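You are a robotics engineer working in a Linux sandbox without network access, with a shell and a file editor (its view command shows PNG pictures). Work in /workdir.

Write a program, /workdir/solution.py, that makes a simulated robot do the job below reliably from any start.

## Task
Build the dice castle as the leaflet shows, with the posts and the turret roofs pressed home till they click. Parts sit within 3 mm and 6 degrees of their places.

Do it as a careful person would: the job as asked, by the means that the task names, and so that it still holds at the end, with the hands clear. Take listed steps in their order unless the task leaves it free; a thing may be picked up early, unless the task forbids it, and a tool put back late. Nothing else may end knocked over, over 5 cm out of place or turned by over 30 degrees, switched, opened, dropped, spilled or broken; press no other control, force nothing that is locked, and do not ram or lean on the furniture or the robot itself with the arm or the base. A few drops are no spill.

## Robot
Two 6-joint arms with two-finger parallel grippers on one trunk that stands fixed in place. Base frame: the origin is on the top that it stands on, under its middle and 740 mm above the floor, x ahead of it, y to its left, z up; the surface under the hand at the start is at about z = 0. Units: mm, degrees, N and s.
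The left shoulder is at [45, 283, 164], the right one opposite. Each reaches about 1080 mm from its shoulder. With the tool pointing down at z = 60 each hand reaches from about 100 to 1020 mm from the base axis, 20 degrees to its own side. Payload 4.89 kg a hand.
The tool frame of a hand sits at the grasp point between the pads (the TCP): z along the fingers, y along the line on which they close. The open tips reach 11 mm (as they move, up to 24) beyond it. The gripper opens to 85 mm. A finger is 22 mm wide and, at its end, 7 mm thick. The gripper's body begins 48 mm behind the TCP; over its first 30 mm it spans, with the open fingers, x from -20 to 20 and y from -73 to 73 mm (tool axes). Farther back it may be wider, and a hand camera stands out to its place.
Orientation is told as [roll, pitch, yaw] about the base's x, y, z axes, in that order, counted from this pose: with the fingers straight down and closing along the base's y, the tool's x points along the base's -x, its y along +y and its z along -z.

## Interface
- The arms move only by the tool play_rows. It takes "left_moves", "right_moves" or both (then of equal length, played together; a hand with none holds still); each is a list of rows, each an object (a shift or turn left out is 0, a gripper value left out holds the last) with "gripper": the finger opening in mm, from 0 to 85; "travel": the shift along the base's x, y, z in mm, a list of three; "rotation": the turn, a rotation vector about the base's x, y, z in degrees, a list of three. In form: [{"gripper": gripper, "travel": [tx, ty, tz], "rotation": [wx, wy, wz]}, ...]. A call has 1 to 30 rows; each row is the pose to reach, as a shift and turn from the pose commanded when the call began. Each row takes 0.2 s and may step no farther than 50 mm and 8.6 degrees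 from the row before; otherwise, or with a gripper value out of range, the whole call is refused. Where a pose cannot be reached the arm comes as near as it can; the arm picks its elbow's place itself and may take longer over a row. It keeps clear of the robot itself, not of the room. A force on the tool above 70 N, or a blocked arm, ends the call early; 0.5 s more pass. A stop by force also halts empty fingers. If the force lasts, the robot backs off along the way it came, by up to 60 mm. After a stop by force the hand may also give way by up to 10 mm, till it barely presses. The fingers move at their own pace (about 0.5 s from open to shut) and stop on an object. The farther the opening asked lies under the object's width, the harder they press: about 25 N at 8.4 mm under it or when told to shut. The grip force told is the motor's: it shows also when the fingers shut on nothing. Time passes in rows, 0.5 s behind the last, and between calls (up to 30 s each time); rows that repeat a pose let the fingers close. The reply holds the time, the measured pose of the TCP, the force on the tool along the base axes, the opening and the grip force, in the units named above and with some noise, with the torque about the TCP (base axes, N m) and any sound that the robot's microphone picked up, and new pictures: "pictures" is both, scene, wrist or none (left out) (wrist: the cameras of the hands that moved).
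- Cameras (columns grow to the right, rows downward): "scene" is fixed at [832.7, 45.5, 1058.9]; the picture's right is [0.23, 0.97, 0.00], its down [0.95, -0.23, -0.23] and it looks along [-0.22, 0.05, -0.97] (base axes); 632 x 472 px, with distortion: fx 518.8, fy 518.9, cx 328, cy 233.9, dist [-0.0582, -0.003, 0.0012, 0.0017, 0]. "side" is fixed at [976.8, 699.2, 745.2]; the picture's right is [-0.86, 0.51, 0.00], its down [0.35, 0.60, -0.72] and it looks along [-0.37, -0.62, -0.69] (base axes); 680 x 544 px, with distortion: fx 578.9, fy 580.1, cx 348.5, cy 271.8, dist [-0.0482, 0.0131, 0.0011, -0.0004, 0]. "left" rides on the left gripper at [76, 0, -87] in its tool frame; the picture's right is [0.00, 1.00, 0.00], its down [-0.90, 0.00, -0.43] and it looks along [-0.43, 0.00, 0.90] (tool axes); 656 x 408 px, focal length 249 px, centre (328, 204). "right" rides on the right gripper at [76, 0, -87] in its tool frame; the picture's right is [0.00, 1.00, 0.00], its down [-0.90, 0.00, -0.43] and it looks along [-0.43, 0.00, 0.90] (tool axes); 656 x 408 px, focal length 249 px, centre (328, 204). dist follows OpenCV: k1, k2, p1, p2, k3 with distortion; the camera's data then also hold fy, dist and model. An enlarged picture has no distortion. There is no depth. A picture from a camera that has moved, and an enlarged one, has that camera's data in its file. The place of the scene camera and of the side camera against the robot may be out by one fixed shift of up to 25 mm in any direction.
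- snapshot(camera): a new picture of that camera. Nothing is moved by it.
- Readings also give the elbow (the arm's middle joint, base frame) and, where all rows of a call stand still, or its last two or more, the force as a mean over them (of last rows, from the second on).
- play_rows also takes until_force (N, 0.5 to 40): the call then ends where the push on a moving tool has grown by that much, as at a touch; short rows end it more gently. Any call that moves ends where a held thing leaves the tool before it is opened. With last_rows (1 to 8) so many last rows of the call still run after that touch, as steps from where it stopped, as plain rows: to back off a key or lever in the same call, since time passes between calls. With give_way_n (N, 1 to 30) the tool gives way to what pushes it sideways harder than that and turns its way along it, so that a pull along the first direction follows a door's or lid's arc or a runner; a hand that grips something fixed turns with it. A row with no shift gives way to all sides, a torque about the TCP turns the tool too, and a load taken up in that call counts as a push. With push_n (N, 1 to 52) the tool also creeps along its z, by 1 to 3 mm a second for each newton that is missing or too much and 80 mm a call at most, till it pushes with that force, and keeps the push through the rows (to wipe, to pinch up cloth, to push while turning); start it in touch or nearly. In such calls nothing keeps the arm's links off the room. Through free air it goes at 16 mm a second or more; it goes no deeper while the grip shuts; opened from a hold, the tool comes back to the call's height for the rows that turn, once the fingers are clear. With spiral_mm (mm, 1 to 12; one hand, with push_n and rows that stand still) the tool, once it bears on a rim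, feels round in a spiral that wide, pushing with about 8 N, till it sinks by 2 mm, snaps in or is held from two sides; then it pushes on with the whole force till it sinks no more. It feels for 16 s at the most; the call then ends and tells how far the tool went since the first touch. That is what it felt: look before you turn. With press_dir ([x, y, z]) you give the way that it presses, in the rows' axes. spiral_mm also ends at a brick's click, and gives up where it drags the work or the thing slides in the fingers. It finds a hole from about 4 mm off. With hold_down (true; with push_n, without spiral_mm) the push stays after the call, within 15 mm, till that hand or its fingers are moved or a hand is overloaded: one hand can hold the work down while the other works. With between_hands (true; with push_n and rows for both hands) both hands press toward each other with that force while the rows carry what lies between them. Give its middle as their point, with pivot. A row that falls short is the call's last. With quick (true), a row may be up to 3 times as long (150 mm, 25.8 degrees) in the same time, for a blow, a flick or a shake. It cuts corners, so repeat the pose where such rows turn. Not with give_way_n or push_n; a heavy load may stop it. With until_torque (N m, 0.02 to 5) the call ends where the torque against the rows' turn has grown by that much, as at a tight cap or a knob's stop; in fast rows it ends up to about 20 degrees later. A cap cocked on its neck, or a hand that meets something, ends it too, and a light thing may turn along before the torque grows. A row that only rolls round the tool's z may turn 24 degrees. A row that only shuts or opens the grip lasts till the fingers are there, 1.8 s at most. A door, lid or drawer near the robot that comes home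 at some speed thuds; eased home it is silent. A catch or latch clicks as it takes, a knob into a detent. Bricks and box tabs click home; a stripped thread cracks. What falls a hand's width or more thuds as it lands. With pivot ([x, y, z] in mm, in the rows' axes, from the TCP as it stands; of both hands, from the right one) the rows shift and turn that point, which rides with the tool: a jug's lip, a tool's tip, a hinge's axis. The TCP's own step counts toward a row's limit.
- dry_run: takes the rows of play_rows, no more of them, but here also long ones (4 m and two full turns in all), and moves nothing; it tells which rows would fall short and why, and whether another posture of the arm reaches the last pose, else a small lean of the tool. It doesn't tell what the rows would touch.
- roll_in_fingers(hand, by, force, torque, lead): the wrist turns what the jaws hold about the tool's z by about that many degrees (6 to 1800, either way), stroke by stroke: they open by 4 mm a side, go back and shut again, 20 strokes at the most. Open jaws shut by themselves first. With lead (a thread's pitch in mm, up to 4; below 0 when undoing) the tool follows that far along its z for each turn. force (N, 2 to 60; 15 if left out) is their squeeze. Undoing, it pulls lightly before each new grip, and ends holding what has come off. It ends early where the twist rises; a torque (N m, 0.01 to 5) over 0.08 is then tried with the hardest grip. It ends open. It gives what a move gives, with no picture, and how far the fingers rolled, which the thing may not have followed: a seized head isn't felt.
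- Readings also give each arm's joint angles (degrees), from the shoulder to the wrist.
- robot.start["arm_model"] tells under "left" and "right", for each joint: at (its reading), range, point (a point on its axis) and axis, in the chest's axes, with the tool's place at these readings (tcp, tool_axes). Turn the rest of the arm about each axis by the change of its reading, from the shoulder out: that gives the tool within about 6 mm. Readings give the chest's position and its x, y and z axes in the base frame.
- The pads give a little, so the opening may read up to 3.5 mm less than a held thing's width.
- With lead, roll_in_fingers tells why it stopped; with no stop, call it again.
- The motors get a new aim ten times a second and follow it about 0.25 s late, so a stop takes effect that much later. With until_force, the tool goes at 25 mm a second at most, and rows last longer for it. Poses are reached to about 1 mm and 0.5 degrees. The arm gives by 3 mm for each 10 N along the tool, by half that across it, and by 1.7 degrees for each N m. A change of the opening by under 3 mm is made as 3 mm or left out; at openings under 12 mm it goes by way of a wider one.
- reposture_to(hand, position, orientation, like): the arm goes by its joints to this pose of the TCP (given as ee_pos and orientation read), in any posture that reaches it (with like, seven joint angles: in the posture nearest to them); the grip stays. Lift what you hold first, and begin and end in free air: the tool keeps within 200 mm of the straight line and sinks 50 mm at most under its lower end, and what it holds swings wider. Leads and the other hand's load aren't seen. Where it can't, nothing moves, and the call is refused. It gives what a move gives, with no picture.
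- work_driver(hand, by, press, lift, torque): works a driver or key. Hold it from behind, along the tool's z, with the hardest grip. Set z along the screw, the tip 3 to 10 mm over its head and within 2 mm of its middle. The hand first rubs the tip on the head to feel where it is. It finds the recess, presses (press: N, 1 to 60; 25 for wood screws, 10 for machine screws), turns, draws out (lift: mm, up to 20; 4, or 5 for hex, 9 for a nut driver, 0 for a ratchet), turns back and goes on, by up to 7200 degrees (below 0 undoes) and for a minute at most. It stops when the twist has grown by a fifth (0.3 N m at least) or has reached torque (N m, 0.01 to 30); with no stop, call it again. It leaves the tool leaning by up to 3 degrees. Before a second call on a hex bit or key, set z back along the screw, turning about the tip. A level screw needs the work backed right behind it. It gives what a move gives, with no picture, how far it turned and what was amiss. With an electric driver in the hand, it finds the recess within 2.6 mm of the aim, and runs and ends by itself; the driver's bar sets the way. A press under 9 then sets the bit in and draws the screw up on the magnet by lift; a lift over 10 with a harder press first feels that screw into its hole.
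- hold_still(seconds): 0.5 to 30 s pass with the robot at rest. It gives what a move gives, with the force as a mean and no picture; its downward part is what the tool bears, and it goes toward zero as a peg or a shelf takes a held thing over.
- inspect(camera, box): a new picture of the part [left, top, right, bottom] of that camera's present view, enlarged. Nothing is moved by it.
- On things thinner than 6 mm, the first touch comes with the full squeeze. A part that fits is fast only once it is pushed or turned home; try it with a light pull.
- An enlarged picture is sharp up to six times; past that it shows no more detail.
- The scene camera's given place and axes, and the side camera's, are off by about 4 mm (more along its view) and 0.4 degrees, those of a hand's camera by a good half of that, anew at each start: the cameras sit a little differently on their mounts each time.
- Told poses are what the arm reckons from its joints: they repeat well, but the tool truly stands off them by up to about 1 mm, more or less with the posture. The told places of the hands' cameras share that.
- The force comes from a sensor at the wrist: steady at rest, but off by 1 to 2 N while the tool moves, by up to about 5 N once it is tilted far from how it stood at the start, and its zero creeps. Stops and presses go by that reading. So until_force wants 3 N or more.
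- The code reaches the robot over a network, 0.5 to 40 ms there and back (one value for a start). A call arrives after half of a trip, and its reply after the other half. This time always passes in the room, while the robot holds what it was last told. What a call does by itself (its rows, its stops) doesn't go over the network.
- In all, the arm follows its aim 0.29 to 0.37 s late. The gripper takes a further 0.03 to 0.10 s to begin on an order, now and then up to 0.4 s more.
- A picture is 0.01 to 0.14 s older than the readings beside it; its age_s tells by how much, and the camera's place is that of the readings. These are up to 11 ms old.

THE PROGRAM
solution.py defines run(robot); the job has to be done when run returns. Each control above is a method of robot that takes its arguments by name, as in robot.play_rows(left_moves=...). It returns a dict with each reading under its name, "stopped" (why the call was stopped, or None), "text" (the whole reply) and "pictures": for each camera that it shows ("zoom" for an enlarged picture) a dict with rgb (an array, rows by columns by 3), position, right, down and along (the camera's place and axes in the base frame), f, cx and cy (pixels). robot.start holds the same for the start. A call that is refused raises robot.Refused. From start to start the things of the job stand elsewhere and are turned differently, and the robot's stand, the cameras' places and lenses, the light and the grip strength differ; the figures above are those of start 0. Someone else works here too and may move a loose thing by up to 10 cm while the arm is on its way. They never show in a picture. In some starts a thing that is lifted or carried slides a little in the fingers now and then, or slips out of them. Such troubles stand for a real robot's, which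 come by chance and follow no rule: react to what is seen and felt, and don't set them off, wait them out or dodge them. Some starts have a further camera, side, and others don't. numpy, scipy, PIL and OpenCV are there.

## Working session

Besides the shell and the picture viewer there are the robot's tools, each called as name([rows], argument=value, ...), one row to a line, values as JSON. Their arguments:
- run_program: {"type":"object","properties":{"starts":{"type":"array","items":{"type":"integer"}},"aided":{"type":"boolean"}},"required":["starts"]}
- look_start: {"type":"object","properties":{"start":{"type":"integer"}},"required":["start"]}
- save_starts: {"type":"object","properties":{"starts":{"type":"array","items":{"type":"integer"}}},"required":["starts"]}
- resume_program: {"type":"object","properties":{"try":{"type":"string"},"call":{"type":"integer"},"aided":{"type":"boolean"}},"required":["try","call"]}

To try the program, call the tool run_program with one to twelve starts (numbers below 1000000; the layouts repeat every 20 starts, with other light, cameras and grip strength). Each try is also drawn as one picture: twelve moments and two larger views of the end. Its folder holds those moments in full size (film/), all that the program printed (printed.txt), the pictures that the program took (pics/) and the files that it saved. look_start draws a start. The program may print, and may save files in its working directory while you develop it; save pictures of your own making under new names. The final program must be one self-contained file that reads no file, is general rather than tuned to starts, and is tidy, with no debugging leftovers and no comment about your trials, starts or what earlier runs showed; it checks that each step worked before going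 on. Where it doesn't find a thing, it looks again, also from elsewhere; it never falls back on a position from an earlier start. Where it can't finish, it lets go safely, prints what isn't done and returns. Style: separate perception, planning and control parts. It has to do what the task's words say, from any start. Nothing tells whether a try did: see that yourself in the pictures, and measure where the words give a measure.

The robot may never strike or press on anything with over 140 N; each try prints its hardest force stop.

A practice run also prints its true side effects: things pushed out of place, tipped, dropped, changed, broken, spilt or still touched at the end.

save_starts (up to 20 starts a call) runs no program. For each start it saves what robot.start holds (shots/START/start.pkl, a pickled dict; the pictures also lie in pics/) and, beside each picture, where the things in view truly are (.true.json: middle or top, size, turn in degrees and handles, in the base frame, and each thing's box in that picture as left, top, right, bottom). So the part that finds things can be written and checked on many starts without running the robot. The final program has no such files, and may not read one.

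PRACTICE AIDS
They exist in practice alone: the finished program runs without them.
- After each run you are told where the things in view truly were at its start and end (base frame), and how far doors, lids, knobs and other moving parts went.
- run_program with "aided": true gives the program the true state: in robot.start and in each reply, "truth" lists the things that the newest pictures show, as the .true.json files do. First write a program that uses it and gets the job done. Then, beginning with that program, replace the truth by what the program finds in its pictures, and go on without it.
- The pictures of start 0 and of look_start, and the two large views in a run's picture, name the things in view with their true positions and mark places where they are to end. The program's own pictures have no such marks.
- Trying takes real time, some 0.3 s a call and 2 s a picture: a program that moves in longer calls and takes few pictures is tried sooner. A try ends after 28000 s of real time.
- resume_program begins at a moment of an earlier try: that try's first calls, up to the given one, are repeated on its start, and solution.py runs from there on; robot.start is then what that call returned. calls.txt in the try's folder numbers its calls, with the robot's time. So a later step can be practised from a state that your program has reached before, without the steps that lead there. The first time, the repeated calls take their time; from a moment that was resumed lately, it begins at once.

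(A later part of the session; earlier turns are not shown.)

run_program(starts=[3,18,19], aided=true)

```text
start 3: the program ran to its end; ended at 1283 s after 554 calls; force stops 0; side effects: none; picture: runs/052_start3/film.png
truly, at the start (base frame, mm): dice ramp middle [467.0, -16.0, 20.0], turned 10.0 degrees; battlement ring middle [733.0, -18.0, 19.0], turned -143.0 degrees; gate wall middle [551.0, 275.0, 56.0], turned 90.0 degrees; plain wall middle [551.0, 375.0, 56.0], turned 90.0 degrees; window wall middle [580.0, 459.0, 62.0], turned -180.0 degrees; window wall middle [580.0, 519.0, 62.0], turned -180.0 degrees; orange baffle middle [690.0, 544.0, 24.0], turned 70.0 degrees; yellow baffle middle [681.0, 385.0, 58.0], turned 90.0 degrees; banner middle [780.0, 285.0, 44.0], turned 90.0 degrees; banner middle [780.0, 385.0, 44.0], turned 90.0 degrees; corner post middle [550.0, 5.0, 71.0], turned 90.0 degrees; corner post middle [550.0, -60.0, 71.0], turned 90.0 degrees; corner post middle [550.0, -125.0, 71.0], turned 90.0 degrees; corner post middle [550.0, -190.0, 71.0], turned 90.0 degrees; turret roof middle [444.0, -152.0, 8.0], turned 109.0 degrees; turret roof middle [584.0, -24.0, 14.0], turned -172.0 degrees
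truly, at the end (base frame, mm): dice ramp middle [633.0, 135.0, 29.0], turned 89.0 degrees; battlement ring middle [634.0, 136.0, 145.0], turned 179.0 degrees; gate wall middle [669.0, 135.0, 70.0], turned 89.0 degrees; plain wall middle [598.0, 136.0, 70.0], turned 89.0 degrees; window wall middle [633.0, 100.0, 76.0], turned 180.0 degrees; window wall middle [634.0, 172.0, 76.0], turned 179.0 degrees; orange baffle middle [653.0, 135.0, 98.0], turned 89.0 degrees; yellow baffle middle [614.0, 135.0, 109.0], turned 89.0 degrees; banner middle [765.0, 88.0, 58.0], turned 89.0 degrees; banner middle [765.0, 182.0, 58.0], turned 90.0 degrees; corner post middle [598.0, 172.0, 75.0], turned 90.0 degrees; corner post middle [669.0, 100.0, 75.0], turned 90.0 degrees; corner post middle [669.0, 171.0, 75.0], turned 90.0 degrees; corner post middle [597.0, 100.0, 75.0], turned 88.0 degrees; turret roof middle [597.0, 100.0, 167.0], turned -128.0 degrees; turret roof middle [598.0, 172.0, 167.0], turned -149.0 degrees
BUILT clicks 8 []

start 18: the program ran to its end; ended at 2759 s after 626 calls; force stops 0; side effects: none; picture: runs/052_start18/film.png
truly, at the start (base frame, mm): dice ramp middle [645.0, -277.0, 26.0], turned 3.0 degrees; battlement ring middle [420.0, -243.0, 16.0], turned -80.0 degrees; gate wall middle [501.0, 175.0, 56.0], turned 90.0 degrees; plain wall middle [501.0, 275.0, 56.0], turned 90.0 degrees; window wall middle [530.0, 359.0, 62.0], turned -180.0 degrees; window wall middle [530.0, 420.0, 62.0], turned -180.0 degrees; orange baffle middle [601.0, 418.0, 26.0], turned -85.0 degrees; yellow baffle middle [631.0, 285.0, 58.0], turned 90.0 degrees; banner middle [730.0, 185.0, 44.0], turned 90.0 degrees; banner middle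 [730.0, 285.0, 44.0], turned 90.0 degrees; corner post middle [500.0, -95.0, 71.0], turned 90.0 degrees; corner post middle [500.0, -160.0, 71.0], turned 90.0 degrees; corner post middle [500.0, -225.0, 71.0], turned 90.0 degrees; corner post middle [500.0, -290.0, 71.0], turned 90.0 degrees; turret roof middle [643.0, -57.0, 14.0], turned 24.0 degrees; turret roof middle [462.0, 6.0, 14.0], turned 80.0 degrees
truly, at the end (base frame, mm): dice ramp middle [583.0, 35.0, 29.0], turned 90.0 degrees; battlement ring middle [420.0, -243.0, 16.0], turned -80.0 degrees; gate wall middle [502.0, 175.0, 56.0], turned 90.0 degrees; plain wall middle [502.0, 275.0, 56.0], turned 90.0 degrees; window wall middle [530.0, 358.0, 62.0], turned -180.0 degrees; window wall middle [530.0, 420.0, 62.0], turned -180.0 degrees; orange baffle middle [602.0, 418.0, 26.0], turned -85.0 degrees; yellow baffle middle [631.0, 285.0, 58.0], turned 90.0 degrees; banner middle [730.0, 185.0, 44.0], turned 90.0 degrees; banner middle [730.0, 285.0, 44.0], turned 90.0 degrees; corner post middle [519.0, 52.0, 14.0], turned -7.0 degrees; corner post middle [547.0, -1.0, 75.0], turned 91.0 degrees; corner post middle [619.0, -1.0, 75.0], turned 90.0 degrees; corner post middle [547.0, 71.0, 76.0], turned 90.0 degrees; turret roof middle [643.0, -57.0, 14.0], turned 24.0 degrees; turret roof middle [421.0, 114.0, 8.0], turned 79.0 degrees
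GAVE UP ['1:post lost', "4:post doesn't come to lie as wanted", "4:post doesn't come to lie as wanted", '4:post lost', '4:post lost', '4:post lost', '4:post lost', '4:post lost', '4:post lost', '4:post lost', '4:post lost', '4:post lost', '4:post lost', '4:post lost', '4:post lost', '4:post lost', '4:post lost', '4:post lost', '4:post lost', '4:post lost', '4:post lost']

start 19: the program ran to its end; ended at 1526 s after 607 calls; force stops 0; side effects: none; picture: runs/052_start19/film.png
truly, at the start (base frame, mm): dice ramp middle [595.0, -181.0, 26.0], turned 57.0 degrees; battlement ring middle [594.0, -67.0, 19.0], turned 0.0 degrees; gate wall middle [501.0, 275.0, 56.0], turned 90.0 degrees; plain wall middle [501.0, 375.0, 56.0], turned 90.0 degrees; window wall middle [530.0, 459.0, 62.0], turned -180.0 degrees; window wall middle [530.0, 519.0, 62.0], turned -180.0 degrees; orange baffle middle [634.0, 275.0, 46.0], turned 90.0 degrees; yellow baffle middle [631.0, 385.0, 58.0], turned 90.0 degrees; banner middle [730.0, 285.0, 44.0], turned 90.0 degrees; banner middle [730.0, 385.0, 44.0], turned 90.0 degrees; corner post middle [500.0, 5.0, 71.0], turned 90.0 degrees; corner post middle [500.0, -60.0, 71.0], turned 90.0 degrees; corner post middle [500.0, -125.0, 71.0], turned 90.0 degrees; corner post middle [500.0, -190.0, 71.0], turned 90.0 degrees; turret roof middle [671.0, -158.0, 14.0], turned 62.0 degrees; turret roof middle [444.0, -102.0, 8.0], turned 52.0 degrees
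truly, at the end (base frame, mm): dice ramp middle [582.0, 135.0, 29.0], turned 90.0 degrees; battlement ring middle [583.0, 136.0, 145.0], turned 0.0 degrees; gate wall middle [619.0, 135.0, 70.0], turned 90.0 degrees; plain wall middle [547.0, 135.0, 70.0], turned 90.0 degrees; window wall middle [583.0, 171.0, 76.0], turned 180.0 degrees; window wall middle [583.0, 99.0, 76.0], turned -180.0 degrees; orange baffle middle [602.0, 135.0, 98.0], turned 90.0 degrees; yellow baffle middle [563.0, 134.0, 109.0], turned 90.0 degrees; banner middle [715.0, 88.0, 58.0], turned 89.0 degrees; banner middle [715.0, 182.0, 58.0], turned -89.0 degrees; corner post middle [619.0, 99.0, 75.0], turned 90.0 degrees; corner post middle [547.0, 99.0, 75.0], turned 88.0 degrees; corner post middle [619.0, 171.0, 75.0], turned 89.0 degrees; corner post middle [547.0, 171.0, 75.0], turned 88.0 degrees; turret roof middle [619.0, 100.0, 167.0], turned -70.0 degrees; turret roof middle [619.0, 172.0, 167.0], turned 48.0 degrees
BUILT clicks 8 ['0:ramp lost', '7:window wall lost', '17:banner lost']
```

```bash
cd /workdir; grep -h flipped runs/052_start*/log.txt; cd runs/052_start18; grep -E "STEP|DROP|heard|plan |PRINT|PUSH|grip |flipped|search |  at " log.txt | cut -c1-220 | head -90
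```

```text
[  364]   wall flipped? [(-1, False), (1, False)]
[  369]   wall flipped? [(-1, True), (1, False)]
[  382]   wall flipped? [(-1, False), (1, False)]
[  353]   wall flipped? [(-1, False), (-1, False)]
[  358]   wall flipped? [(-1, True), (-1, False)]
[  372]   wall flipped? [(-1, True), (-1, False)]
[  135] STEP 0 ramp
[  154]   search ramp 3 views -> [ 645.2 -276.8    6.2] rpy[  0.3   0.5 -86.9] tilt 1 s0.76 truth-model [-0.1  0.  -0.2] tilt 0 turn None (4s)
[  154]   plan ramp [ 645.2 -276.8    6.2] rpy[  0.3   0.5 -86.9] truth-model [-0.1  0.  -0.2] tilt 0 turn None 0.2 r1w50>r0
[  162]     grip 41 -> 50.0 F[-0.4, 0.5, 0.9] z42.8 gf21.5
[  162]     grip 0 -> 50.0 F[-0.3, 0.8, 0.5] z42.8 gf21.9
[  177]     grip 64 -> 64.0 F[-1.0, 0.7, 0.9] z45.8 gf0.1
[  180] STEP 1 post
[  180]   plan post [499.6 -95.4  16. ] rpy[-0.  -0.  -0.4] truth-model [0.4 0.4 0. ] tilt 0 turn None 0.0 l0w16>l0
[  189]     grip 0 -> 16.0 F[-0.4, 0.0, 1.2] z128.6 gf22.1
[  192]   #66 t182.5 l {} pos[544.4, -8.2, 287.2] F[-0.4, 0.0, 0.5] w0.0 heard: thud / stopped in row 11 (left hand): the held thing left the tool 
[  192] PRINT Setback: the post isn't where it was
[  192]    at check_load < play < follow < travel < insert < mount < _mount < persist
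[  209]   search post 3 views -> [516.  -35.7  14.7] rpy[-87.4  81.5   4.1] tilt 90 s0.78 truth-model [-0.5 -0.3 -1.1] tilt 90 turn None (2s)
[  209]    saved search 12
[  225]   search post 3 views -> [515.2 -35.7  13.9] rpy[-86.1  89.9   5.3] tilt 90 s0.79 truth-model [ 0.2 -0.2  0. ] tilt 90 turn None (2s)
[  225]    saved search 15
[  236]   plan post [515.2 -35.7  13.9] rpy[-86.1  89.9   5.3] truth-model [ 0.2 -0.2  0. ] tilt 90 turn None NONE
[  236]   plan post [ 499.4 -160.3   16. ] rpy[-0.   0.   1.1] truth-model [0.6 0.3 0. ] tilt 0 turn None 0.0 l0w16>l0
[  247]     grip 0 -> 16.0 F[-0.6, 0.5, 0.8] z129.1 gf21.7
[  267]   #103 t281.4 l {} pos[547.1, -0.8, 135.5] F[-1.7, -0.6, 20.0] w16.0 heard: snap 
[  275]     grip 30 -> 30.4 F[-0.1, 0.2, 0.6] z135.5 gf0.0
[  277] STEP 2 post
[  289]   plan post [515.2 -35.7  13.9] rpy[-86.1  89.9   5.3] truth-model [0.2 0.8 0. ] tilt 90 turn None NONE
[  289]   plan post [ 499.7 -289.5   16. ] rpy[ 0.  -0.  -1.4] truth-model [ 0.3 -0.5  0. ] tilt 0 turn None 0.0 r0w16>r0
[  299]     grip 0 -> 16.0 F[-0.5, 1.2, 0.7] z128.6 gf21.8
[  319]   #130 t336.2 r {} pos[547.2, 71.4, 132.4] F[-2.1, 0.3, 19.5] w16.0 heard: snap 
[  322]     grip 30 -> 30.4 F[-1.0, 0.9, 1.0] z132.3 gf0.0
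[  325] STEP 3 post
[  338]   plan post [515.2 -35.7  13.9] rpy[-86.1  89.9   5.3] truth-model [0.2 0.8 0. ] tilt 90 turn None NONE
[  338]   plan post [ 500.7 -225.    16. ] rpy[ 0.   0.  -4.5] truth-model [-0.7 -0.   0. ] tilt 0 turn None 0.0 l0w16>l0
[  348]     grip 0 -> 16.4 F[-0.3, 0.7, 0.4] z128.8 gf21.7
[  371]   #155 t393.4 l {} pos[619.6, -0.8, 132.8] F[-2.7, 1.1, 19.4] w16.4 heard: snap 
[  383]     grip 30 -> 30.4 F[0.3, -0.1, -0.1] z131.1 gf0.1
[  386] STEP 4 post
[  398]   plan post [515.2 -35.7  13.9] rpy[-86.1  89.9   5.3] truth-model [0.2 0.8 0. ] tilt 90 turn None NONE
[  419]   PUSH post left [  9. -34.   0.] 5.7
[  431]   #171 t446.8 l {'until_force': 8} pos[495.3, 66.5, 33.0] F[-0.8, 3.6, 2.6] w0.0 heard: pop / stopped in row 3 (left hand): TOUCH 
[  450]   search post 3 views -> [519.2 -53.2  14.4] rpy[-91.1  88.7  -0. ] tilt 90 s0.80 truth-model [-0.1  0.2 -0.4] tilt 90 turn None (2s)
[  450]    saved search 39
[  463]   plan post [519.2 -53.2  14.4] rpy[-91.1  88.7  -0. ] truth-model [-0.1  0.2 -0.4] tilt 90 turn None NONE
[  481]   PUSH post right [-10.  17.   0.] 12.8
[  516]   search post 3 views -> [506.9 -42.9  14.7] rpy[ 115.    89.8 -161.5] tilt 90 s0.88 truth-model [-0.1 -0.7 -0.6] tilt 90 turn None (2s)
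[  516]    saved search 42
[  529]   plan post [506.9 -42.9  14.7] rpy[ 115.    89.8 -161.5] truth-model [-0.1 -0.7 -0.6] tilt 90 turn None NONE
[  546]   PUSH post right [ 0. 20.  0.] 59.4
[  581]   search post 3 views -> [506.9 -20.8  14.3] rpy[ 88.1  89.5 171. ] tilt 90 s0.81 truth-model [ 0.3  0.2 -0.3] tilt 90 turn None (2s)
[  581]    saved search 45
[  596]   plan post [506.9 -20.8  14.3] rpy[ 88.1  89.5 171. ] truth-model [ 0.3  0.2 -0.3] tilt 90 turn None NONE
[  612]   PUSH post left [ 5. 19.  0.] 60.0
[  644]   search post 3 views -> [512.   -2.1  13.9] rpy[-85.5  89.7  -2.3] tilt 90 s0.73 truth-model [ 0.5 -0.5  0.1] tilt 90 turn None (2s)
[  644]    saved search 48
[  656]   plan post [512.   -2.1  13.9] rpy[-85.5  89.7  -2.3] truth-model [ 0.5 -0.5  0.1] tilt 90 turn None NONE
[  696]   search roof 3 views -> [453.   -6.5  21.5] rpy[-173.6   65.3 -117.6] tilt 114 s0.91 truth-model [ 0.4  0.1 -0.6] tilt 115 turn None (1s)
[  696]    saved search 49
[  717]   search roof 3 views -> [452.8  -6.3  21.1] rpy[-175.7   65.  -120.5] tilt 115 s0.77 truth-model [ 0.5  0.  -0.1] tilt 115 turn None (1s)
[  717]    saved search 50
[  731]   PUSH roof left [-5. 19.  0.] -7.7
[  746] PRINT Setback: the post doesn't come to lie as wanted
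[  746]    at fetch < mount < _mount < persist
[  758]   plan post [512.   -2.1  13.9] rpy[-85.5  89.7  -2.3] truth-model [ 0.5 -0.5  0.1] tilt 90 turn None NONE
[  799]   search roof 3 views -> [424.9  40.6  14.1] rpy[-155.8   78.5 -147.4] tilt 100 s0.79 truth-model [-0.   0.2 -0.1] tilt 100 turn None (1s)
[  799]    saved search 51
[  813]   search roof 3 views -> [424.5  40.9  14.3] rpy[165.4  79.4 173.1] tilt 100 s0.90 truth-model [ 0.4 -0.1 -0.4] tilt 100 turn None (1s)
[  813]    saved search 52
[  823]   PUSH roof right [-5. 19.  0.] -8.5
[  850]   plan post [512.   -2.1  13.9] rpy[-85.5  89.7  -2.3] truth-model [ 0.5 -0.5  0.1] tilt 90 turn None NONE
[  886]   search roof 3 views -> [426.3  68.   14.6] rpy[-169.2   79.5  170.6] tilt 100 s0.88 truth-model [-0.6 -0.3 -0.6] tilt 101 turn None (1s)
[  886]    saved search 53
[  895]   PUSH roof right [-10.  17.   0.] -8.5
[  923]   plan post [512.   -2.1  13.9] rpy[-85.5  89.7  -2.3] truth-model [ 0.5 -0.5  0.1] tilt 90 turn None NONE
[  956]   search roof 3 views -> [425.7  84.4  14.2] rpy[151.7  79.3 139. ] tilt 99 s0.88 truth-model [ 0.3  0.1 -0.5] tilt 100 turn None (1s)
[  956]    saved search 54
[  968]   PUSH roof right [-5. 19.  0.] -8.5
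[  989]   plan post [512.   -2.1  13.9] rpy[-85.5  89.7  -2.3] truth-model [ 0.5 -0.5  0.1] tilt 90 turn None NONE
[ 1027]   search roof 3 views -> [430.2 108.2  14.2] rpy[-121.9   76.4 -147. ] tilt 97 s0.94 truth-model [-0.  -0.  -1.1] tilt 97 turn None (1s)
[ 1027]    saved search 55
[ 1036]   PUSH roof left [-14.  14.   0.] -8.5
[ 1057]   plan post [512.   -2.1  13.9] rpy[-85.5  89.7  -2.3] truth-model [ 0.5 -0.5  0.1] tilt 90 turn None NONE
[ 1089]   search roof 3 views -> [422.  109.   16.1] rpy[174.3  64.9 164.3] tilt 115 s0.88 truth-model [ 0.2 -0.6 -1.1] tilt 115 turn None (1s)
[ 1089]    saved search 56
[ 1094]   PUSH roof left [-17.  10.   0.] -8.4
[ 1102] PRINT Setback: the post doesn't come to lie as wanted
[ 1102]    at fetch < mount < _mount < persist
[ 1114]   plan post [512.   -2.1  13.9] rpy[-85.5  89.7  -2.3] truth-model [ 0.5 -0.5  0.1] tilt 90 turn None NONE
[ 1127] PRINT Setback: the post isn't where it was
[ 1127]    at make_room < fetch < mount < _mount < persist
[ 2131]   search post 1 views -> [520.  226.3  51.4] rpy[110.9  14.2  -4.6] tilt 110 s0.50 truth-model [  36.  -104.5   43.6] tilt 0 turn None (6s)
[ 2131]    saved search 59
[ 2151]   search post 3 views -> None (8s)
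[ 2151]    saved search 60
```

View /workdir/runs/052_start18/film.png

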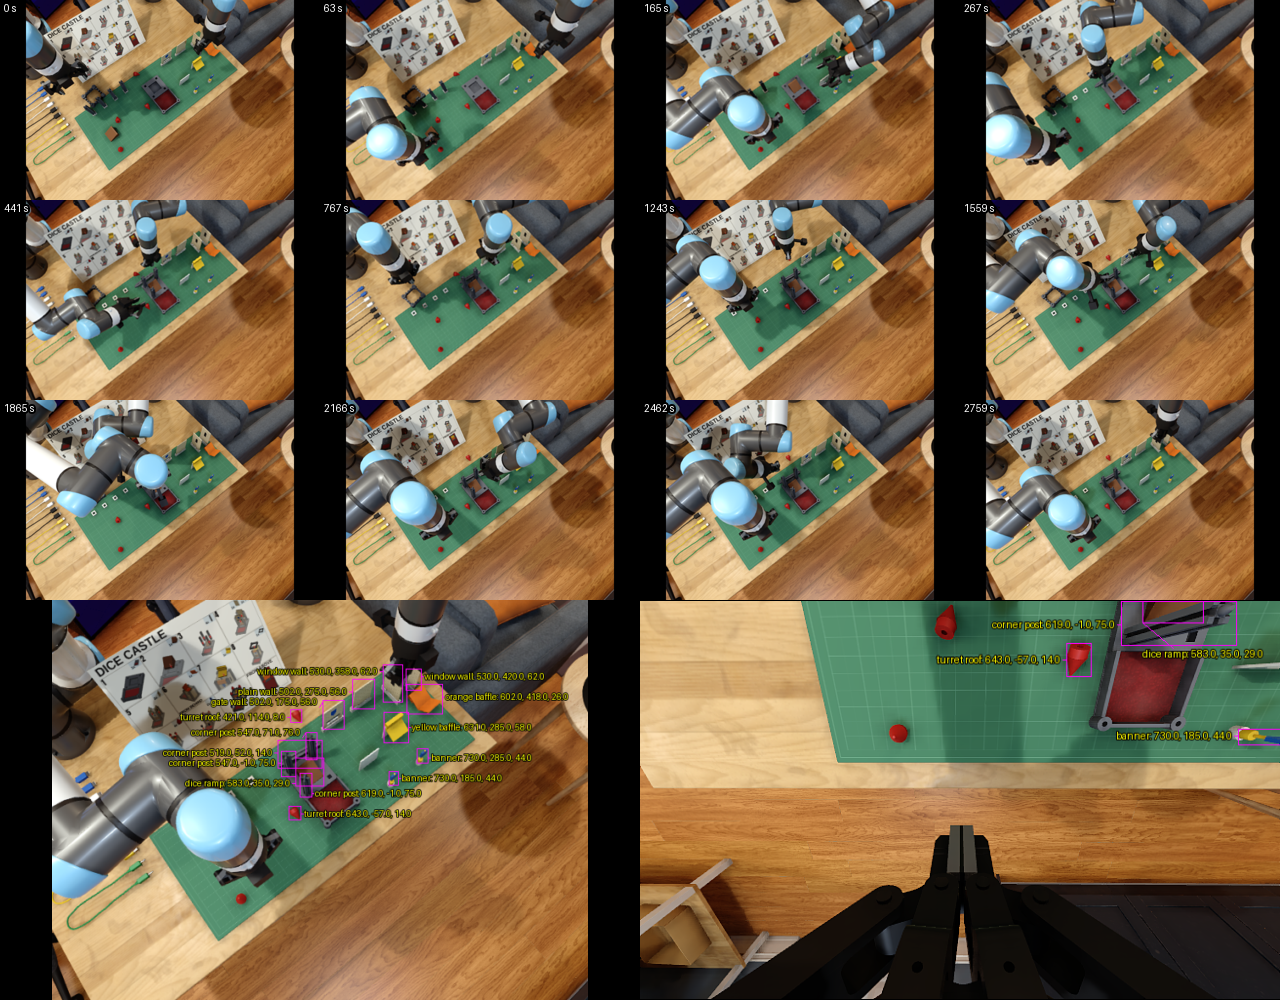

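```bash
cd /workdir; cat src/e_find.py src/j_survey.py
```

```text
# ======================================================================================
# Perception: finding things anywhere on the table
# ======================================================================================

def paint_layers(views, masks, name, corner, cell, counts, fewest=2):
    """For a block of cells (z, y, x): how well the views whose masks show a cell agree that it has this paint."""
    sums = np.zeros((*counts, 2), np.float32)
    for view, mask in zip(views, masks):
        image = np.dstack([np.log(view.paint(name) + 0.2) * mask, mask])
        for level, layer in enumerate(sums):
            layer += cv2.warpPerspective(image, view.homography(corner + Z * level * cell, cell), counts[:0:-1],
                                         flags=cv2.INTER_LINEAR | cv2.WARP_INVERSE_MAP)
    agreement = np.exp(sums[..., 0] / np.maximum(sums[..., 1], 1e-3)) - 0.2
    return np.where(sums[..., 1] > fewest - 0.5, agreement, np.float32(0.25))


class Mat(collections.namedtuple("Mat", "pose half")):
    """The mat's middle and axes (y along its longer side), and half its size."""

    def margin(self, points):
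        """How far points lie within the mat's edges."""
        return np.min(self.half - np.abs(apply(inverse(self.pose), points)[..., :2]), axis=-1)

    def height(self, points, border=5):
        """The height of what lies under points: the mat, taken a border wider, or the table."""
        return MAT_THICKNESS * (self.margin(points) > -border)

    def spot(self, x, y, z=0.0):
        """A point given in shares of the half size from the middle, and a height above the mat."""
        return apply(self.pose, (*(self.half * (x, y)), z))


def find_mat(views):
    """The mat, or None if it isn't seen."""
    corner, cell = np.array([100, -900, MAT_THICKNESS]), 3
    seen = np.any([paint_layers([view], [view.open_pixels], "mat", corner, cell, (1, 600, 350), 1)[0] > 0.6
                   for view in views], axis=0)
    labels, count = ndimage.label(ndimage.binary_closing(ndimage.binary_opening(seen, iterations=4), iterations=6))
    if count == 0:
        return None
    rows, columns = np.nonzero(labels == np.argmax(np.bincount(labels.ravel())[1:]) + 1)
    middle, size, angle = cv2.minAreaRect(np.float32(np.column_stack([columns, rows]) * cell + corner[:2]))
    if size[0] > size[1]:
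        size, angle = size[::-1], angle + 90
    return Mat(shift(*middle, MAT_THICKNESS) @ turn(Z, (angle + 90) % 180 - 90), np.array(size) / 2)


def best_place(view, paint, inside, outside, middle, leeway):
    """The pose on the table, about a middle (x, y, heading), at which a paint shows inside and not outside."""
    image, dice = (cv2.blur(view.paint(paint), (5, 5)) - 0.4) * view.open_pixels, np.random.default_rng(0)

    def merits(places):
        axes = Rotation.from_euler("z", places[:, 2:], degrees=True).as_matrix()
        pixels = [view.project(np.einsum("nij,pj->npi", axes, points) + places[:, None] * (1, 1, 0))
                  for points in (inside, outside)]
        return np.subtract(*(np.sum(sample(image, spots) * view.contains(spots), axis=1) for spots in pixels))

    places = middle + dice.uniform(-1, 1, (2000, 3)) * leeway
    for size in (25, 12, 6, 3, 1.5):
        places = np.repeat(places[np.argsort(-merits(places))[:10]], 40, axis=0)
        places += dice.normal(size=places.shape) * size * (1, 1, 0.25)
    x, y, heading = places[np.argmax(merits(places))]
    return shift(x, y) @ turn(Z, heading)


def mat_motion(view, mat, riders):
    """How the mat has been moved together with the things that ride on it; None if a view shows them in place."""
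    rim = np.array([place for along in np.linspace(-1, 1, 16) for side in (-1, 1)
                    for place in ((along, side, 1), (side, along, 1))])
    inside, outside = (np.vstack([rim * (*mat.half + sign * border, MAT_THICKNESS) for border in (4, 12, 35)])
                       for sign in (-1, 1))
    middle = (*mat.pose[:2, 3], np.degrees(np.arctan2(mat.pose[1, 0], mat.pose[0, 0])))
    motion = best_place(view, "mat", inside, outside, middle, (120, 120, 25)) @ inverse(levelled(mat.pose, 0))
    if np.linalg.norm(apply(motion @ mat.pose, inside) - apply(mat.pose, inside), axis=1).max() < 12:
        return None
    still, moved = (Fit([(shape, guess @ pose) for shape, pose in riders], spread((4, 4, 0.3), (0.03, 0.03, 0.6)),
                        [view], most=120, pivot=mat.pose[:3, 3]) for guess in (np.eye(4), motion))
    return levelled(moved.motion @ motion, 0) if moved.support > still.support + 0.08 else None


def find_leaflet(view):
    """The pose of the leaflet, whose board leans back toward the robot; None if it isn't seen well."""
    across, up = np.meshgrid(np.linspace(-0.5, 0.5, 10), np.linspace(0, 1, 8))
    rim = (np.abs(across) == 0.5) | (up % 1 == 0)
    inside = on_leaflet(across.ravel() * (LEAFLET_WIDTH - 24), up.ravel() * (LEAFLET_LENGTH - 24) + 12)
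    outside = on_leaflet(across[rim] * (LEAFLET_WIDTH + 50), up[rim] * (LEAFLET_LENGTH + 50) - 25)
    guesses = [best_place(view, "paper", inside, outside, (400, 50, heading), (200, 450, 10))
               for heading in (-40, -20, 0, 20, 40)]
    fits = [Fit([(LEAFLET.shape, guess)], spread((12, 12, 3), (0.2, 0.2, 2.5)), [view]) for guess in guesses]
    best = max(fits, key=lambda fit: fit.support ** 2 * sum(matches.count for matches in fit.matches))
    return levelled(best.pose, 0) if best.support > 0.7 else None


@functools.lru_cache(maxsize=None)
def probes(shape, gap):
    """Points that should show each of a shape's paints, and points round it that don't: (paint, points, weight)."""
    dice = np.random.default_rng(0)
    groups = []
    for paint in sorted({solid.paint for solid in shape.solids}):
        skin = Shape([solid for solid in shape.solids if solid.paint == paint], skin_step=shape.skin_step).skin
        groups.append((paint, dice.permutation(skin)[:60], np.sqrt(len(skin))))
    total = sum(weight for _, _, weight in groups)
    around = dice.uniform(shape.low - 2 * gap, shape.high + 2 * gap, (4000, 3))
    around = around[np.abs(shape.depth(around) - 1.3 * gap) < 0.4 * gap][:60]
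    main = max(groups, key=lambda group: group[2])[0]
    return [(paint, points, weight / total) for paint, points, weight in groups] + [(main, around, -0.6)]


class Sighting:
    """A thing that may be there (with its holder, if it stands in one), and the pixels for and against it."""

    def __init__(self, thing, shape, views, fit=None):
        self.thing, self.shape = thing, shape
        self.quality, self.support = (fit.quality, fit.support) if fit else (1.0, 0.0)
        self.stands = shape is not thing.shape
        self.patches = []
        for view in views:
            outlines = [view.outline(solid, thing.pose) for solid in shape.solids]
            corners = np.vstack(outlines)
            low = np.clip(corners.min(axis=0, initial=1e4), 0, view.size).astype(int)
            high = np.clip(corners.max(axis=0, initial=0) + 2, low, view.size).astype(int)
            window = np.s_[low[1]:high[1], low[0]:high[0]]
            masks = collections.defaultdict(lambda: np.zeros((high - low)[::-1], np.uint8))
            for solid, outline in zip(shape.solids, outlines):
                if len(outline) and np.all(high > low):
                    cv2.fillConvexPoly(masks[solid.paint], np.int32(16 * (outline - low)), 1, shift=4)
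            votes = [np.where(mask, view.paint(paint, window) - 0.4, -1) for paint, mask in masks.items()]
            votes = np.max(votes, axis=0) if votes else np.zeros((high - low)[::-1])
            self.patches.append((window, votes > -1, np.where(votes > -1, votes, 0)))

    def weigh(self, unexplained):
        """Sums up the evidence in pixels that nothing else explains; returns it per pixel covered."""
        gain = area = 0.0
        for (window, covers, votes), mask in zip(self.patches, unexplained):
            gain += np.sum(votes * mask[window])
            area += np.sum(covers * (0.3 + 0.7 * mask[window]))
        self.worth = gain * self.quality
        return gain / max(area, 50)

    def claim(self, unexplained):
        for (window, _, votes), mask in zip(self.patches, unexplained):
            mask[window][votes > 0] = 0


# A way to lie: the turn, the shape (with its holder, if it stands in one), and the heights of its lowest point.
Rest = collections.namedtuple("Rest", "pose shape floors")


def usual_rests(kind):
    is_on_mat = lambda shape: shape is not kind.shape or kind in (BASE, STAND)
    return [Rest(pose, shape, (MAT_THICKNESS,) * 2 if is_on_mat(shape) else (0, MAT_THICKNESS))
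            for pose, shape in kind.rests]


def laid_out_rests(kind):
    """Things that only fall over by mishap stand in their holders."""
    return usual_rests(kind)[-1:] if kind.is_slender else usual_rests(kind)


def odd_rests(kind):
    """A thing that has dropped may also lie on top of others, or lean on them in any way."""
    downs = [bearing(azimuth, elevation) for elevation in range(-90, 91, 18)
             for azimuth in np.arange(0, 360 / kind.turns, 18 / max(np.cos(np.radians(elevation)), 0.01))]
    raised = [Rest(pose, shape, floors) for pose, shape in kind.rests if shape is kind.shape
              for floors in ((6, 16), (16, 26))]
    return usual_rests(kind) + raised + [Rest(align(down, -Z), kind.shape, (0, 12)) for down in downs]


def perched_rests(kind):
    """It may even have been caught about upright, on its stand or on the tower."""
    return [Rest(turn(Y, lean), kind.shape, (floor, floor + 12)) for lean in (0, 18, -18) for floor in range(8, 140, 12)]


class Search:
    """Finds things by their paints in a block of space that several views show, then by their edges."""

    def __init__(self, views, mat, low, high, known=(), cell=3.0):
        self.views, self.mat, self.known, self.cell = views, mat, list(known), cell
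        self.corner, self.far_corner = np.array(low, float), np.array(high, float)
        self.counts = tuple(int(count) for count in ((np.array(high) - low) / cell + 1)[::-1])
        self.volumes, self.masks = {}, [view.open_pixels.copy() for view in views]
        for thing in self.known:
            Sighting(thing, thing.shape, views).claim(self.masks)

    def volume(self, paint):
        if paint not in self.volumes:
            self.volumes[paint] = paint_layers(self.views, self.masks, paint, self.corner, self.cell, self.counts)
            for thing in self.known:
                self._erase(thing, self.volumes[paint])
        return self.volumes[paint]

    def _erase(self, thing, volume):
        corners = self._cells(apply(thing.pose, thing.shape.vertices))
        low = np.clip(corners.min(axis=0) - 2, 0, self.counts).astype(int)
        high = np.clip(corners.max(axis=0) + 3, 0, self.counts).astype(int)
        for level in range(low[0], high[0]):
            cells = np.mgrid[level:level + 1, low[1]:high[1], low[2]:high[2]].reshape(3, -1).T
            points = apply(inverse(thing.pose), self.corner + cells[:, ::-1] * self.cell)
            volume[tuple(cells[thing.shape.depth(points) < 2.5].T)] = 0

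    def _cells(self, points):
        return ((points - self.corner) / self.cell)[..., ::-1]

    def scores(self, shape, poses):
        total = 0
        for paint, points, weight in probes(shape, 2 * self.cell):
            cells = self._cells(np.einsum("nij,pj->npi", poses[:, :3, :3], points) + poses[:, None, :3, 3])
            values = ndimage.map_coordinates(self.volume(paint), np.moveaxis(cells, -1, 0), order=1)
            total = total + weight * values.mean(axis=1)
        return total

    def _guesses(self, kind, rests):
        """(score, pose, rest) where the paints match best, for each way that the thing may rest."""
        guesses = []
        for rest in rests:
            span = 360 / kind.turns if abs(rest.pose[2, 2]) > 0.99 else 360
            corners = apply(rest.pose, rest.shape.vertices)
            steps = max(1, int(np.radians(span) * np.ptp(corners[:, :2], axis=0).max() / (4 * self.cell)))
            for heading in np.arange(steps) * span / steps:
                pose = shift(z=np.mean(rest.floors) - corners[:, 2].min()) @ turn(Z, heading) @ rest.pose
                places = self._best_places(kind.shape, pose, rest.floors[0] > 0)
                if len(places):
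                    poses = np.array([shift(*place) @ pose for place in places])
                    guesses += [(score, pose, rest) for score, pose in zip(self.scores(kind.shape, poses), poses)]
        return sorted(guesses, key=lambda guess: -guess[0])

    def _best_places(self, shape, pose, on_mat):
        levels, rows, columns = self.counts
        total = np.zeros((rows, columns), np.float32)
        for paint, points, weight in probes(shape, 2 * self.cell):
            cells = np.rint((apply(pose, points[:30]) - Z * self.corner[2]) / self.cell).astype(int)
            for x, y, z in cells[(cells[:, 2] >= 0) & (cells[:, 2] < levels)]:
                part = self.volume(paint)[z, max(y, 0):rows + min(y, 0), max(x, 0):columns + min(x, 0)]
                top, left = max(-y, 0), max(-x, 0)
                total[top:top + part.shape[0], left:left + part.shape[1]] += np.float32(weight / len(cells)) * part
        peaks = np.argwhere((total > 0.15) & (total == cv2.dilate(total, np.ones((7, 7)))))
        peaks = peaks[np.argsort(-total[tuple(peaks.T)])]
        places = self.corner + np.column_stack([peaks[:, ::-1], np.zeros(len(peaks))]) * self.cell
        centres = places + apply(pose, shape.centre)
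        margins = np.minimum(centres - self.corner, self.far_corner - centres)[:, :2].min(axis=1)
        return places[(margins > 0.7 * min(shape.radius, 50)) & (self.mat.height(centres) >= on_mat)][:10, :2]

    def _climb(self, kind, pose, rest):
        """Improves a pose by random trials that keep it at its rest's height."""
        dice, stands = np.random.default_rng(0), rest.shape is not kind.shape
        freedom = np.array([1, 1, 0, 0.1, 0.1, 1] if stands else [1, 1, 0.5, 0.5, 0.5, 1])
        for size in self.cell * np.array([1, 0.8, 0.6, 0.4]):
            steps = dice.normal(size=(60, 6)) * size * freedom
            steps[0] = 0
            poses = np.tile(pose, (len(steps), 1, 1))
            poses[:, :3, :3] = Rotation.from_rotvec(steps[:, 3:] / kind.shape.radius).as_matrix() @ pose[:3, :3]
            poses[:, :3, 3] = apply(pose, kind.shape.centre) + steps[:, :3] - poses[:, :3, :3] @ kind.shape.centre
            if not stands:
                lowest = (poses[:, 2, :3] @ kind.shape.vertices.T).min(axis=1) + poses[:, 2, 3]
                poses[:, 2, 3] += np.clip(lowest, *rest.floors) - lowest
            pose = poses[np.argmax(self.scores(kind.shape, poses))]
        return pose

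    def _places(self, kind, rests, count):
        """For each of the most promising places, some unlike guesses (pose, rest) for each way to rest."""
        places = []
        for score, pose, rest in self._guesses(kind, rests)[:3000]:
< truncated lines 265-285 >
...s), self.views, self.known, (1, 0.3, 0), most=60)
                    pose = fit.pose
                if fit.support > 0.35:
                    yield Sighting(Thing(kind, pose), guess.shape, self.views, fit)

    def find(self, wanted, rests_of=usual_rests):
        """Sightings of up to so many things of each kind: those that explain most of what the views show."""
        pool, unexplained = [], [mask.copy() for mask in self.masks]
        for kind in wanted:
            similar = sum(count for other, count in wanted.items() if other.paint == kind.paint)
            for guesses in self._places(kind, rests_of(kind), similar + 4):
                pool += self._sightings(kind, guesses)
        places = []
        while pool := sorted((one for one in pool if one.weigh(unexplained) * one.support > 0.06),
                             key=lambda one: one.worth):
            best = pool[-1]
            best.claim(unexplained)
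            rivals = [one for one in pool if overlap(best.thing, one.thing)]
            places.append({one.thing.kind: one for one in rivals})
            pool = [one for one in pool if one not in rivals]
        # Parts that look alike are told apart best all together, since it is known how many there are of each.
        kinds = list(collections.Counter(wanted).elements())
        worth = np.array([[place[kind].worth if kind in place else 0 for place in places] for kind in kinds])
        return [places[j][kinds[i]] for i, j in zip(*linear_sum_assignment(worth, maximize=True)) if worth[i, j] > 0]

    def find_one(self, kind):
        """A thing resting in a usual way, if that explains the views well, else in any way; or None."""
        found = []
        for rests_of in (usual_rests, odd_rests, perched_rests):
            found += self.find({kind: 1}, rests_of)
            best = max(found, key=lambda one: one.worth, default=None)
            if best and best.support > 0.7:
                break
        if best and kind in FLIPS and not best.stands:
            if (is_post_flipped if kind is POST else is_wall_flipped)(best.thing.pose, self.views, self.known):
                best.thing.pose = best.thing.pose @ FLIPS[kind]
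        return best


def is_post_flipped(pose, views, others):
    """Whether close views show a post's foot where its pin is thought to be."""
    body, foot, pin, *ribs = POST.shape.solids
    ends, shaft = Shape([foot, pin]), (Shape([body, *ribs]), pose)
    as_thought, flipped = (Fit([(ends, guess)], spread(0.4, 0.2), views, [shaft, *others], (1, 0))
                           for guess in (pose, pose @ FLIPS[POST]))
    return flipped.support > as_thought.support + 0.1


def is_wall_flipped(pose, views, others):
    """Whether close views show the joints of the plain wall's printed bricks where their middles should be."""
    rows, columns = np.mgrid[:12, -3:4].reshape(2, -1)
    spots, vote = np.column_stack([0 * rows, 7.85 * columns, 6 + 8.17 * rows]), 0
    for view in views:
        face = 1.5 * np.sign(apply(inverse(pose), view.camera[:3, 3])[0]) * X
        strips = apply(pose, spots[:, None] + face + np.linspace(-2, 2, 17)[:, None] * Y)
        shades = sample(log_colours(view.rgb).mean(axis=2), view.project(strips))
        darkness = np.minimum(np.median(shades, axis=1) - shades.min(axis=1), 0.2)
        vote += np.sum((-1.0) ** (rows + columns) * darkness * ~view.screened(strips[:, 8], others))
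    return vote > 0


def overlap(a, b):
    """Whether two sightings claim the same space."""
    if np.linalg.norm(a.centre - b.centre) > a.shape.radius + b.shape.radius:
        return False
    return any(np.mean(one.shape.depth(apply(inverse(one.pose) @ two.pose, two.shape.skin[::5])) < 2.5) > 0.2
               for one, two in ((a, b), (b, a)))


def alike(kind, a, b, mm, degrees):
    """Whether two poses put a thing of this kind in about the same place, seen through its symmetries."""
    centres = apply(a, kind.shape.centre), apply(b, kind.shape.centre)
    return np.linalg.norm(centres[0] - centres[1]) < mm and gap_between(nearest_twin(kind, a, b), b)[1] < degrees


def nearest_twin(kind, pose, other):
    """Of the poses that look the same as this one, the one that is turned least from the other."""
    return max((pose @ symmetry for symmetry in kind.symmetries), key=lambda twin: np.sum(twin[:3, :3] * other[:3, :3]))


def twist_between(start, end, pivot):
    motion = end @ inverse(start)
    return np.concatenate([apply(motion, pivot) - pivot, turn_between(start, end)])


def levelled(pose, height):
    """A standing thing's pose, set upright at that height."""
    return shift(*pose[:2, 3], height) @ frame(axes=(align(pose[:3, 2], Z) @ pose)[:3, :3])


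def calibrate(views, thing, mounts):
    """Refines the hand cameras' mounts, and the pose of a thing on the mat, so that all views of it agree."""
    seen = []
    for view in views:
        fit = Fit([thing], spread(4, 1.2), [view])
        if fit.support > 0.5:
            noise = fit.covariance + spread(0.3, 0.05) ** 2
            seen.append((view, inverse(view.camera) @ fit.pose, np.linalg.inv(np.linalg.cholesky(noise))))
    standing = levelled(thing.pose, MAT_THICKNESS - thing.shape.low[2])
    scales = np.array([(20, 20, 0.5, 0.1, 0.1, 5)] + [(2.5, 2.5, 2.5, 0.3, 0.3, 0.3)] * len(mounts))

    def corrected(values):
        steps = values.reshape(-1, 6) * scales
        return (nudged(standing, steps[0], thing.centre),
                {side: mounts[side] @ nudged(np.eye(4), step, np.zeros(3)) for side, step in zip(mounts, steps[1:])})

    def misses(values):
        pose, cameras = corrected(values)
        return np.concatenate([values] + [
            weight @ twist_between(pose, view.tool @ cameras[view.side] @ local, thing.centre)
            for view, local, weight in seen])

    return corrected(least_squares(misses, np.zeros(scales.size), loss="soft_l1", f_scale=2).x)


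# ======================================================================================
# The job: looking for the things
# ======================================================================================

def patch(centre, half, height):
    """Points that span a block of space standing on the mat."""
    across = (-half, 0, half)
    return np.array(list(itertools.product(across, across, (0, height)))) + (*centre[:2], MAT_THICKNESS)


class Surveyor:
    """Takes the cameras about and fills in the scene from what they show."""

    def __init__(self, crew):
        self.crew = crew
        self.searches = 0       # each search looks from other sides than the one before
        self.overhead = None    # where the room's camera truly is

    def first_survey(self):
        """Finds the mat, the leaflet, the base and the parts, and calibrates the hand cameras on the base."""
        crew = self.crew
        overview = self._overview()
        scene = crew.scene
        scene.unknown = [scene.unknown_space(*scene.bounds())]
        views = []
        for azimuths in ((180, 90, 0, 270), (45, 135, 225, 315)):
            views += self._sweep(azimuths)
            scene.mat = find_mat(views) or scene.mat
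            if found := Search(views, scene.mat, *scene.bounds()).find({BASE: 1}):
                break
        else:
            raise Setback("the base isn't seen")
        base = found[0].thing
        for side, azimuths in (("left", (45, 315)), ("right", (135, 225))):
            views += crew.look_round(apply(base.pose, base.shape.vertices), azimuths, 300, 65, arms=[crew.arms[side]])
        self._calibrate(views, base)
        scene.castle = [base]
        self._collect_kit(views)
        self._place_leaflet(overview)
        scene.unknown = []

    def _overview(self):
        """Finds the mat and the leaflet in the room's camera, with the arms farther aside if need be."""
        crew = self.crew
        pictures = crew.link.readings["pictures"]
        for attempt in range(3):
            views = {name: crew.fixed_view(pictures[name]) for name in ("scene", "side") if name in pictures}
            mat, leaflet = find_mat(views.values()), find_leaflet(views["scene"])
            if mat and (leaflet is not None or attempt == 2):
                crew.scene = Scene(mat, None if leaflet is None else Thing(LEAFLET, leaflet))
                return views["scene"]
            for arm in crew.arms.values():
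                arm.line(shift(0, 60 * np.sign(arm.pose[1, 3]), 40) @ arm.pose)
            pictures = crew.link.call("snapshot", camera="scene")["pictures"]
        raise Setback("the mat isn't seen")

    def _sweep(self, azimuths):
        """Views of both halves of the mat."""
        mat, crew = self.crew.scene.mat, self.crew
        views = []
        for side, sign in (("left", 1), ("right", -1)):
            points = patch(mat.spot(-0.2, 0.52 * sign), 0.55 * mat.half[1], 100)
            views += crew.look_round(points, [sign * azimuth for azimuth in azimuths], 380, arms=[crew.arms[side]])
        return views

    def _calibrate(self, views, base):
        base.pose, mounts = calibrate(views, base, {side: arm.mount for side, arm in self.crew.arms.items()})
        base.pose = levelled(base.pose, MAT_THICKNESS + BASE_HEIGHT)
        for side, arm in self.crew.arms.items():
            arm.mount = mounts[side]
        for view in views:
            view.camera = view.tool @ mounts[view.side]

    def _place_leaflet(self, overview):
        """The room's camera stands off its told place; the kit tells by how much, and so where the leaflet is."""
        scene = self.crew.scene
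        kit = Fit(scene.things(), spread(13, 0.4), [overview], most=120, pivot=overview.camera[:3, 3])
        correction = inverse(kit.motion) if kit.support > 0.4 else np.eye(4)
        self.overhead = overview.camera = correction @ overview.camera
        if scene.leaflet:
            scene.leaflet.pose = levelled(correction @ scene.leaflet.pose, 0)
            self._fit_leaflet(overview, 8)

    def _fit_leaflet(self, overview, doubt):
        """Refines the leaflet's pose, which is off by about so many millimetres; tells whether it was seen."""
        leaflet = self.crew.scene.leaflet
        fit = Fit([leaflet], spread((doubt, doubt, 1), (0.2, 0.2, doubt / 5)), [overview])
        if fit.support > 0.6:
            leaflet.pose = fit.pose
        return fit.support > 0.6

    def _new_overview(self):
        overview = self.crew.fixed_view(self.crew.link.call("snapshot", camera="scene")["pictures"]["scene"])
        overview.camera = self.overhead
        return overview

    def check_leaflet(self):
        if self.crew.scene.is_leaflet_brushed:
            self.crew.scene.is_leaflet_brushed = not self._fit_leaflet(self._new_overview(), 15)

    def check_mat(self):
        """Where something is missing, the whole mat may have been moved with all that is on it."""
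        scene = self.crew.scene
        motion = mat_motion(self._new_overview(), scene.mat, scene.on_mat(scene.things())) if scene.lost else None
        if motion is not None:
            print("The mat has been moved.")
            scene.move_mat(motion)

    def _collect_kit(self, views):
        """The tall things come first, since they hide the others in part."""
        scene = self.crew.scene
        counts = collections.Counter(step.kind for step in STEPS)
        tall = {kind: count for kind, count in counts.items() if kind.is_slender}
        for wanted in (tall | {STAND: 2}, counts - collections.Counter(tall)):
            for sighting in Search(views, scene.mat, *scene.bounds(), scene.things()).find(wanted, laid_out_rests):
                scene.add(sighting)

    def _collect(self, kind, search):
        sighting = search.find_one(kind)
        if sighting:
            self.crew.scene.add(sighting)
        return sighting and sighting.thing

    def _views_round(self, points, distance):
        scene = self.crew.scene
        self.searches += 1
        scene.unknown = [scene.unknown_space(points.min(axis=0), points.max(axis=0))]
        try:
            return self.crew.look_round(points, np.array([30, 150, 270]) + 47 * (self.searches % 5), distance, 50)
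        finally:
            scene.unknown = []

    def search_near(self, kind, centre, half, height):
        """Looks for a thing round a place from several sides; adds it to the scene and returns it, or None."""
        scene, points = self.crew.scene, patch(centre, half, height)
        views = self._views_round(points, max(210, 2.5 * half))
        low, high = points.min(axis=0) - (10, 10, MAT_THICKNESS), points.max(axis=0) + (10, 10, 100)
        search = Search(views, scene.mat, low, high, scene.things(), float(np.clip(half / 25, 1.5, 3)))
        return self._collect(kind, search)

    def search_everywhere(self, kind):
        scene = self.crew.scene
        self.searches += 1
        views = self._sweep(np.array([180, 90, 0, 270]) + 23 * (self.searches % 4))
        return self._collect(kind, Search(views, scene.mat, *scene.bounds(), scene.things()))

    def examine(self, thing):
        """Takes closer looks at a loose thing till one has it in its middle; returns it as it is then found."""
        scene, known_way = self.crew.scene, thing.pose[:3, 2] * thing.placed
        for _ in range(3):
            scene.lose(thing)
            top = apply(thing.pose, thing.shape.vertices)[:, 2].max()
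            expected, thing = thing, self.search_near(thing.kind, thing.centre, thing.shape.radius + 12, max(top, 45))
            if thing is None:
                raise Lost(expected)
            scene.lost.remove(expected)
            if np.linalg.norm(thing.centre - expected.centre) < 12:
                break
        if thing.kind is POST and thing.pose[:3, 2] @ known_way < -0.5:
            thing.pose = thing.pose @ FLIPS[POST]
        thing.examined = True
        return thing

    def find_again(self, thing):
        """Looks for a thing that was moved or has dropped, first round where it was."""
        if thing.kind is BASE:
            return self._find_castle()
        reach = min(thing.shape.radius, 50) + 105
        height = max(np.ptp(thing.shape.vertices, axis=0).max(), 60)
        return self.search_near(thing.kind, thing.centre, reach, height) or self.search_everywhere(thing.kind)

    def _find_castle(self):
        scene = self.crew.scene
        points = patch(scene.castle[0].centre, 200, 10 + max(thing.centre[2] for thing in scene.castle))
        views = self._views_round(points, 380)
        low, high = points.min(axis=0) - Z * MAT_THICKNESS, points.max(axis=0)
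        for sighting in Search(views, scene.mat, low, high, scene.loose + scene.holders).find({BASE: 1}):
            scene.move_castle(sighting.thing.pose)
        fit = Fit(scene.castle, spread((4, 4, 1), (0.2, 0.2, 2)), views, scene.loose + scene.holders, most=150)
        if fit.support < 0.4:
            raise Lost(scene.castle[0])
        scene.move_castle(fit.pose)
```

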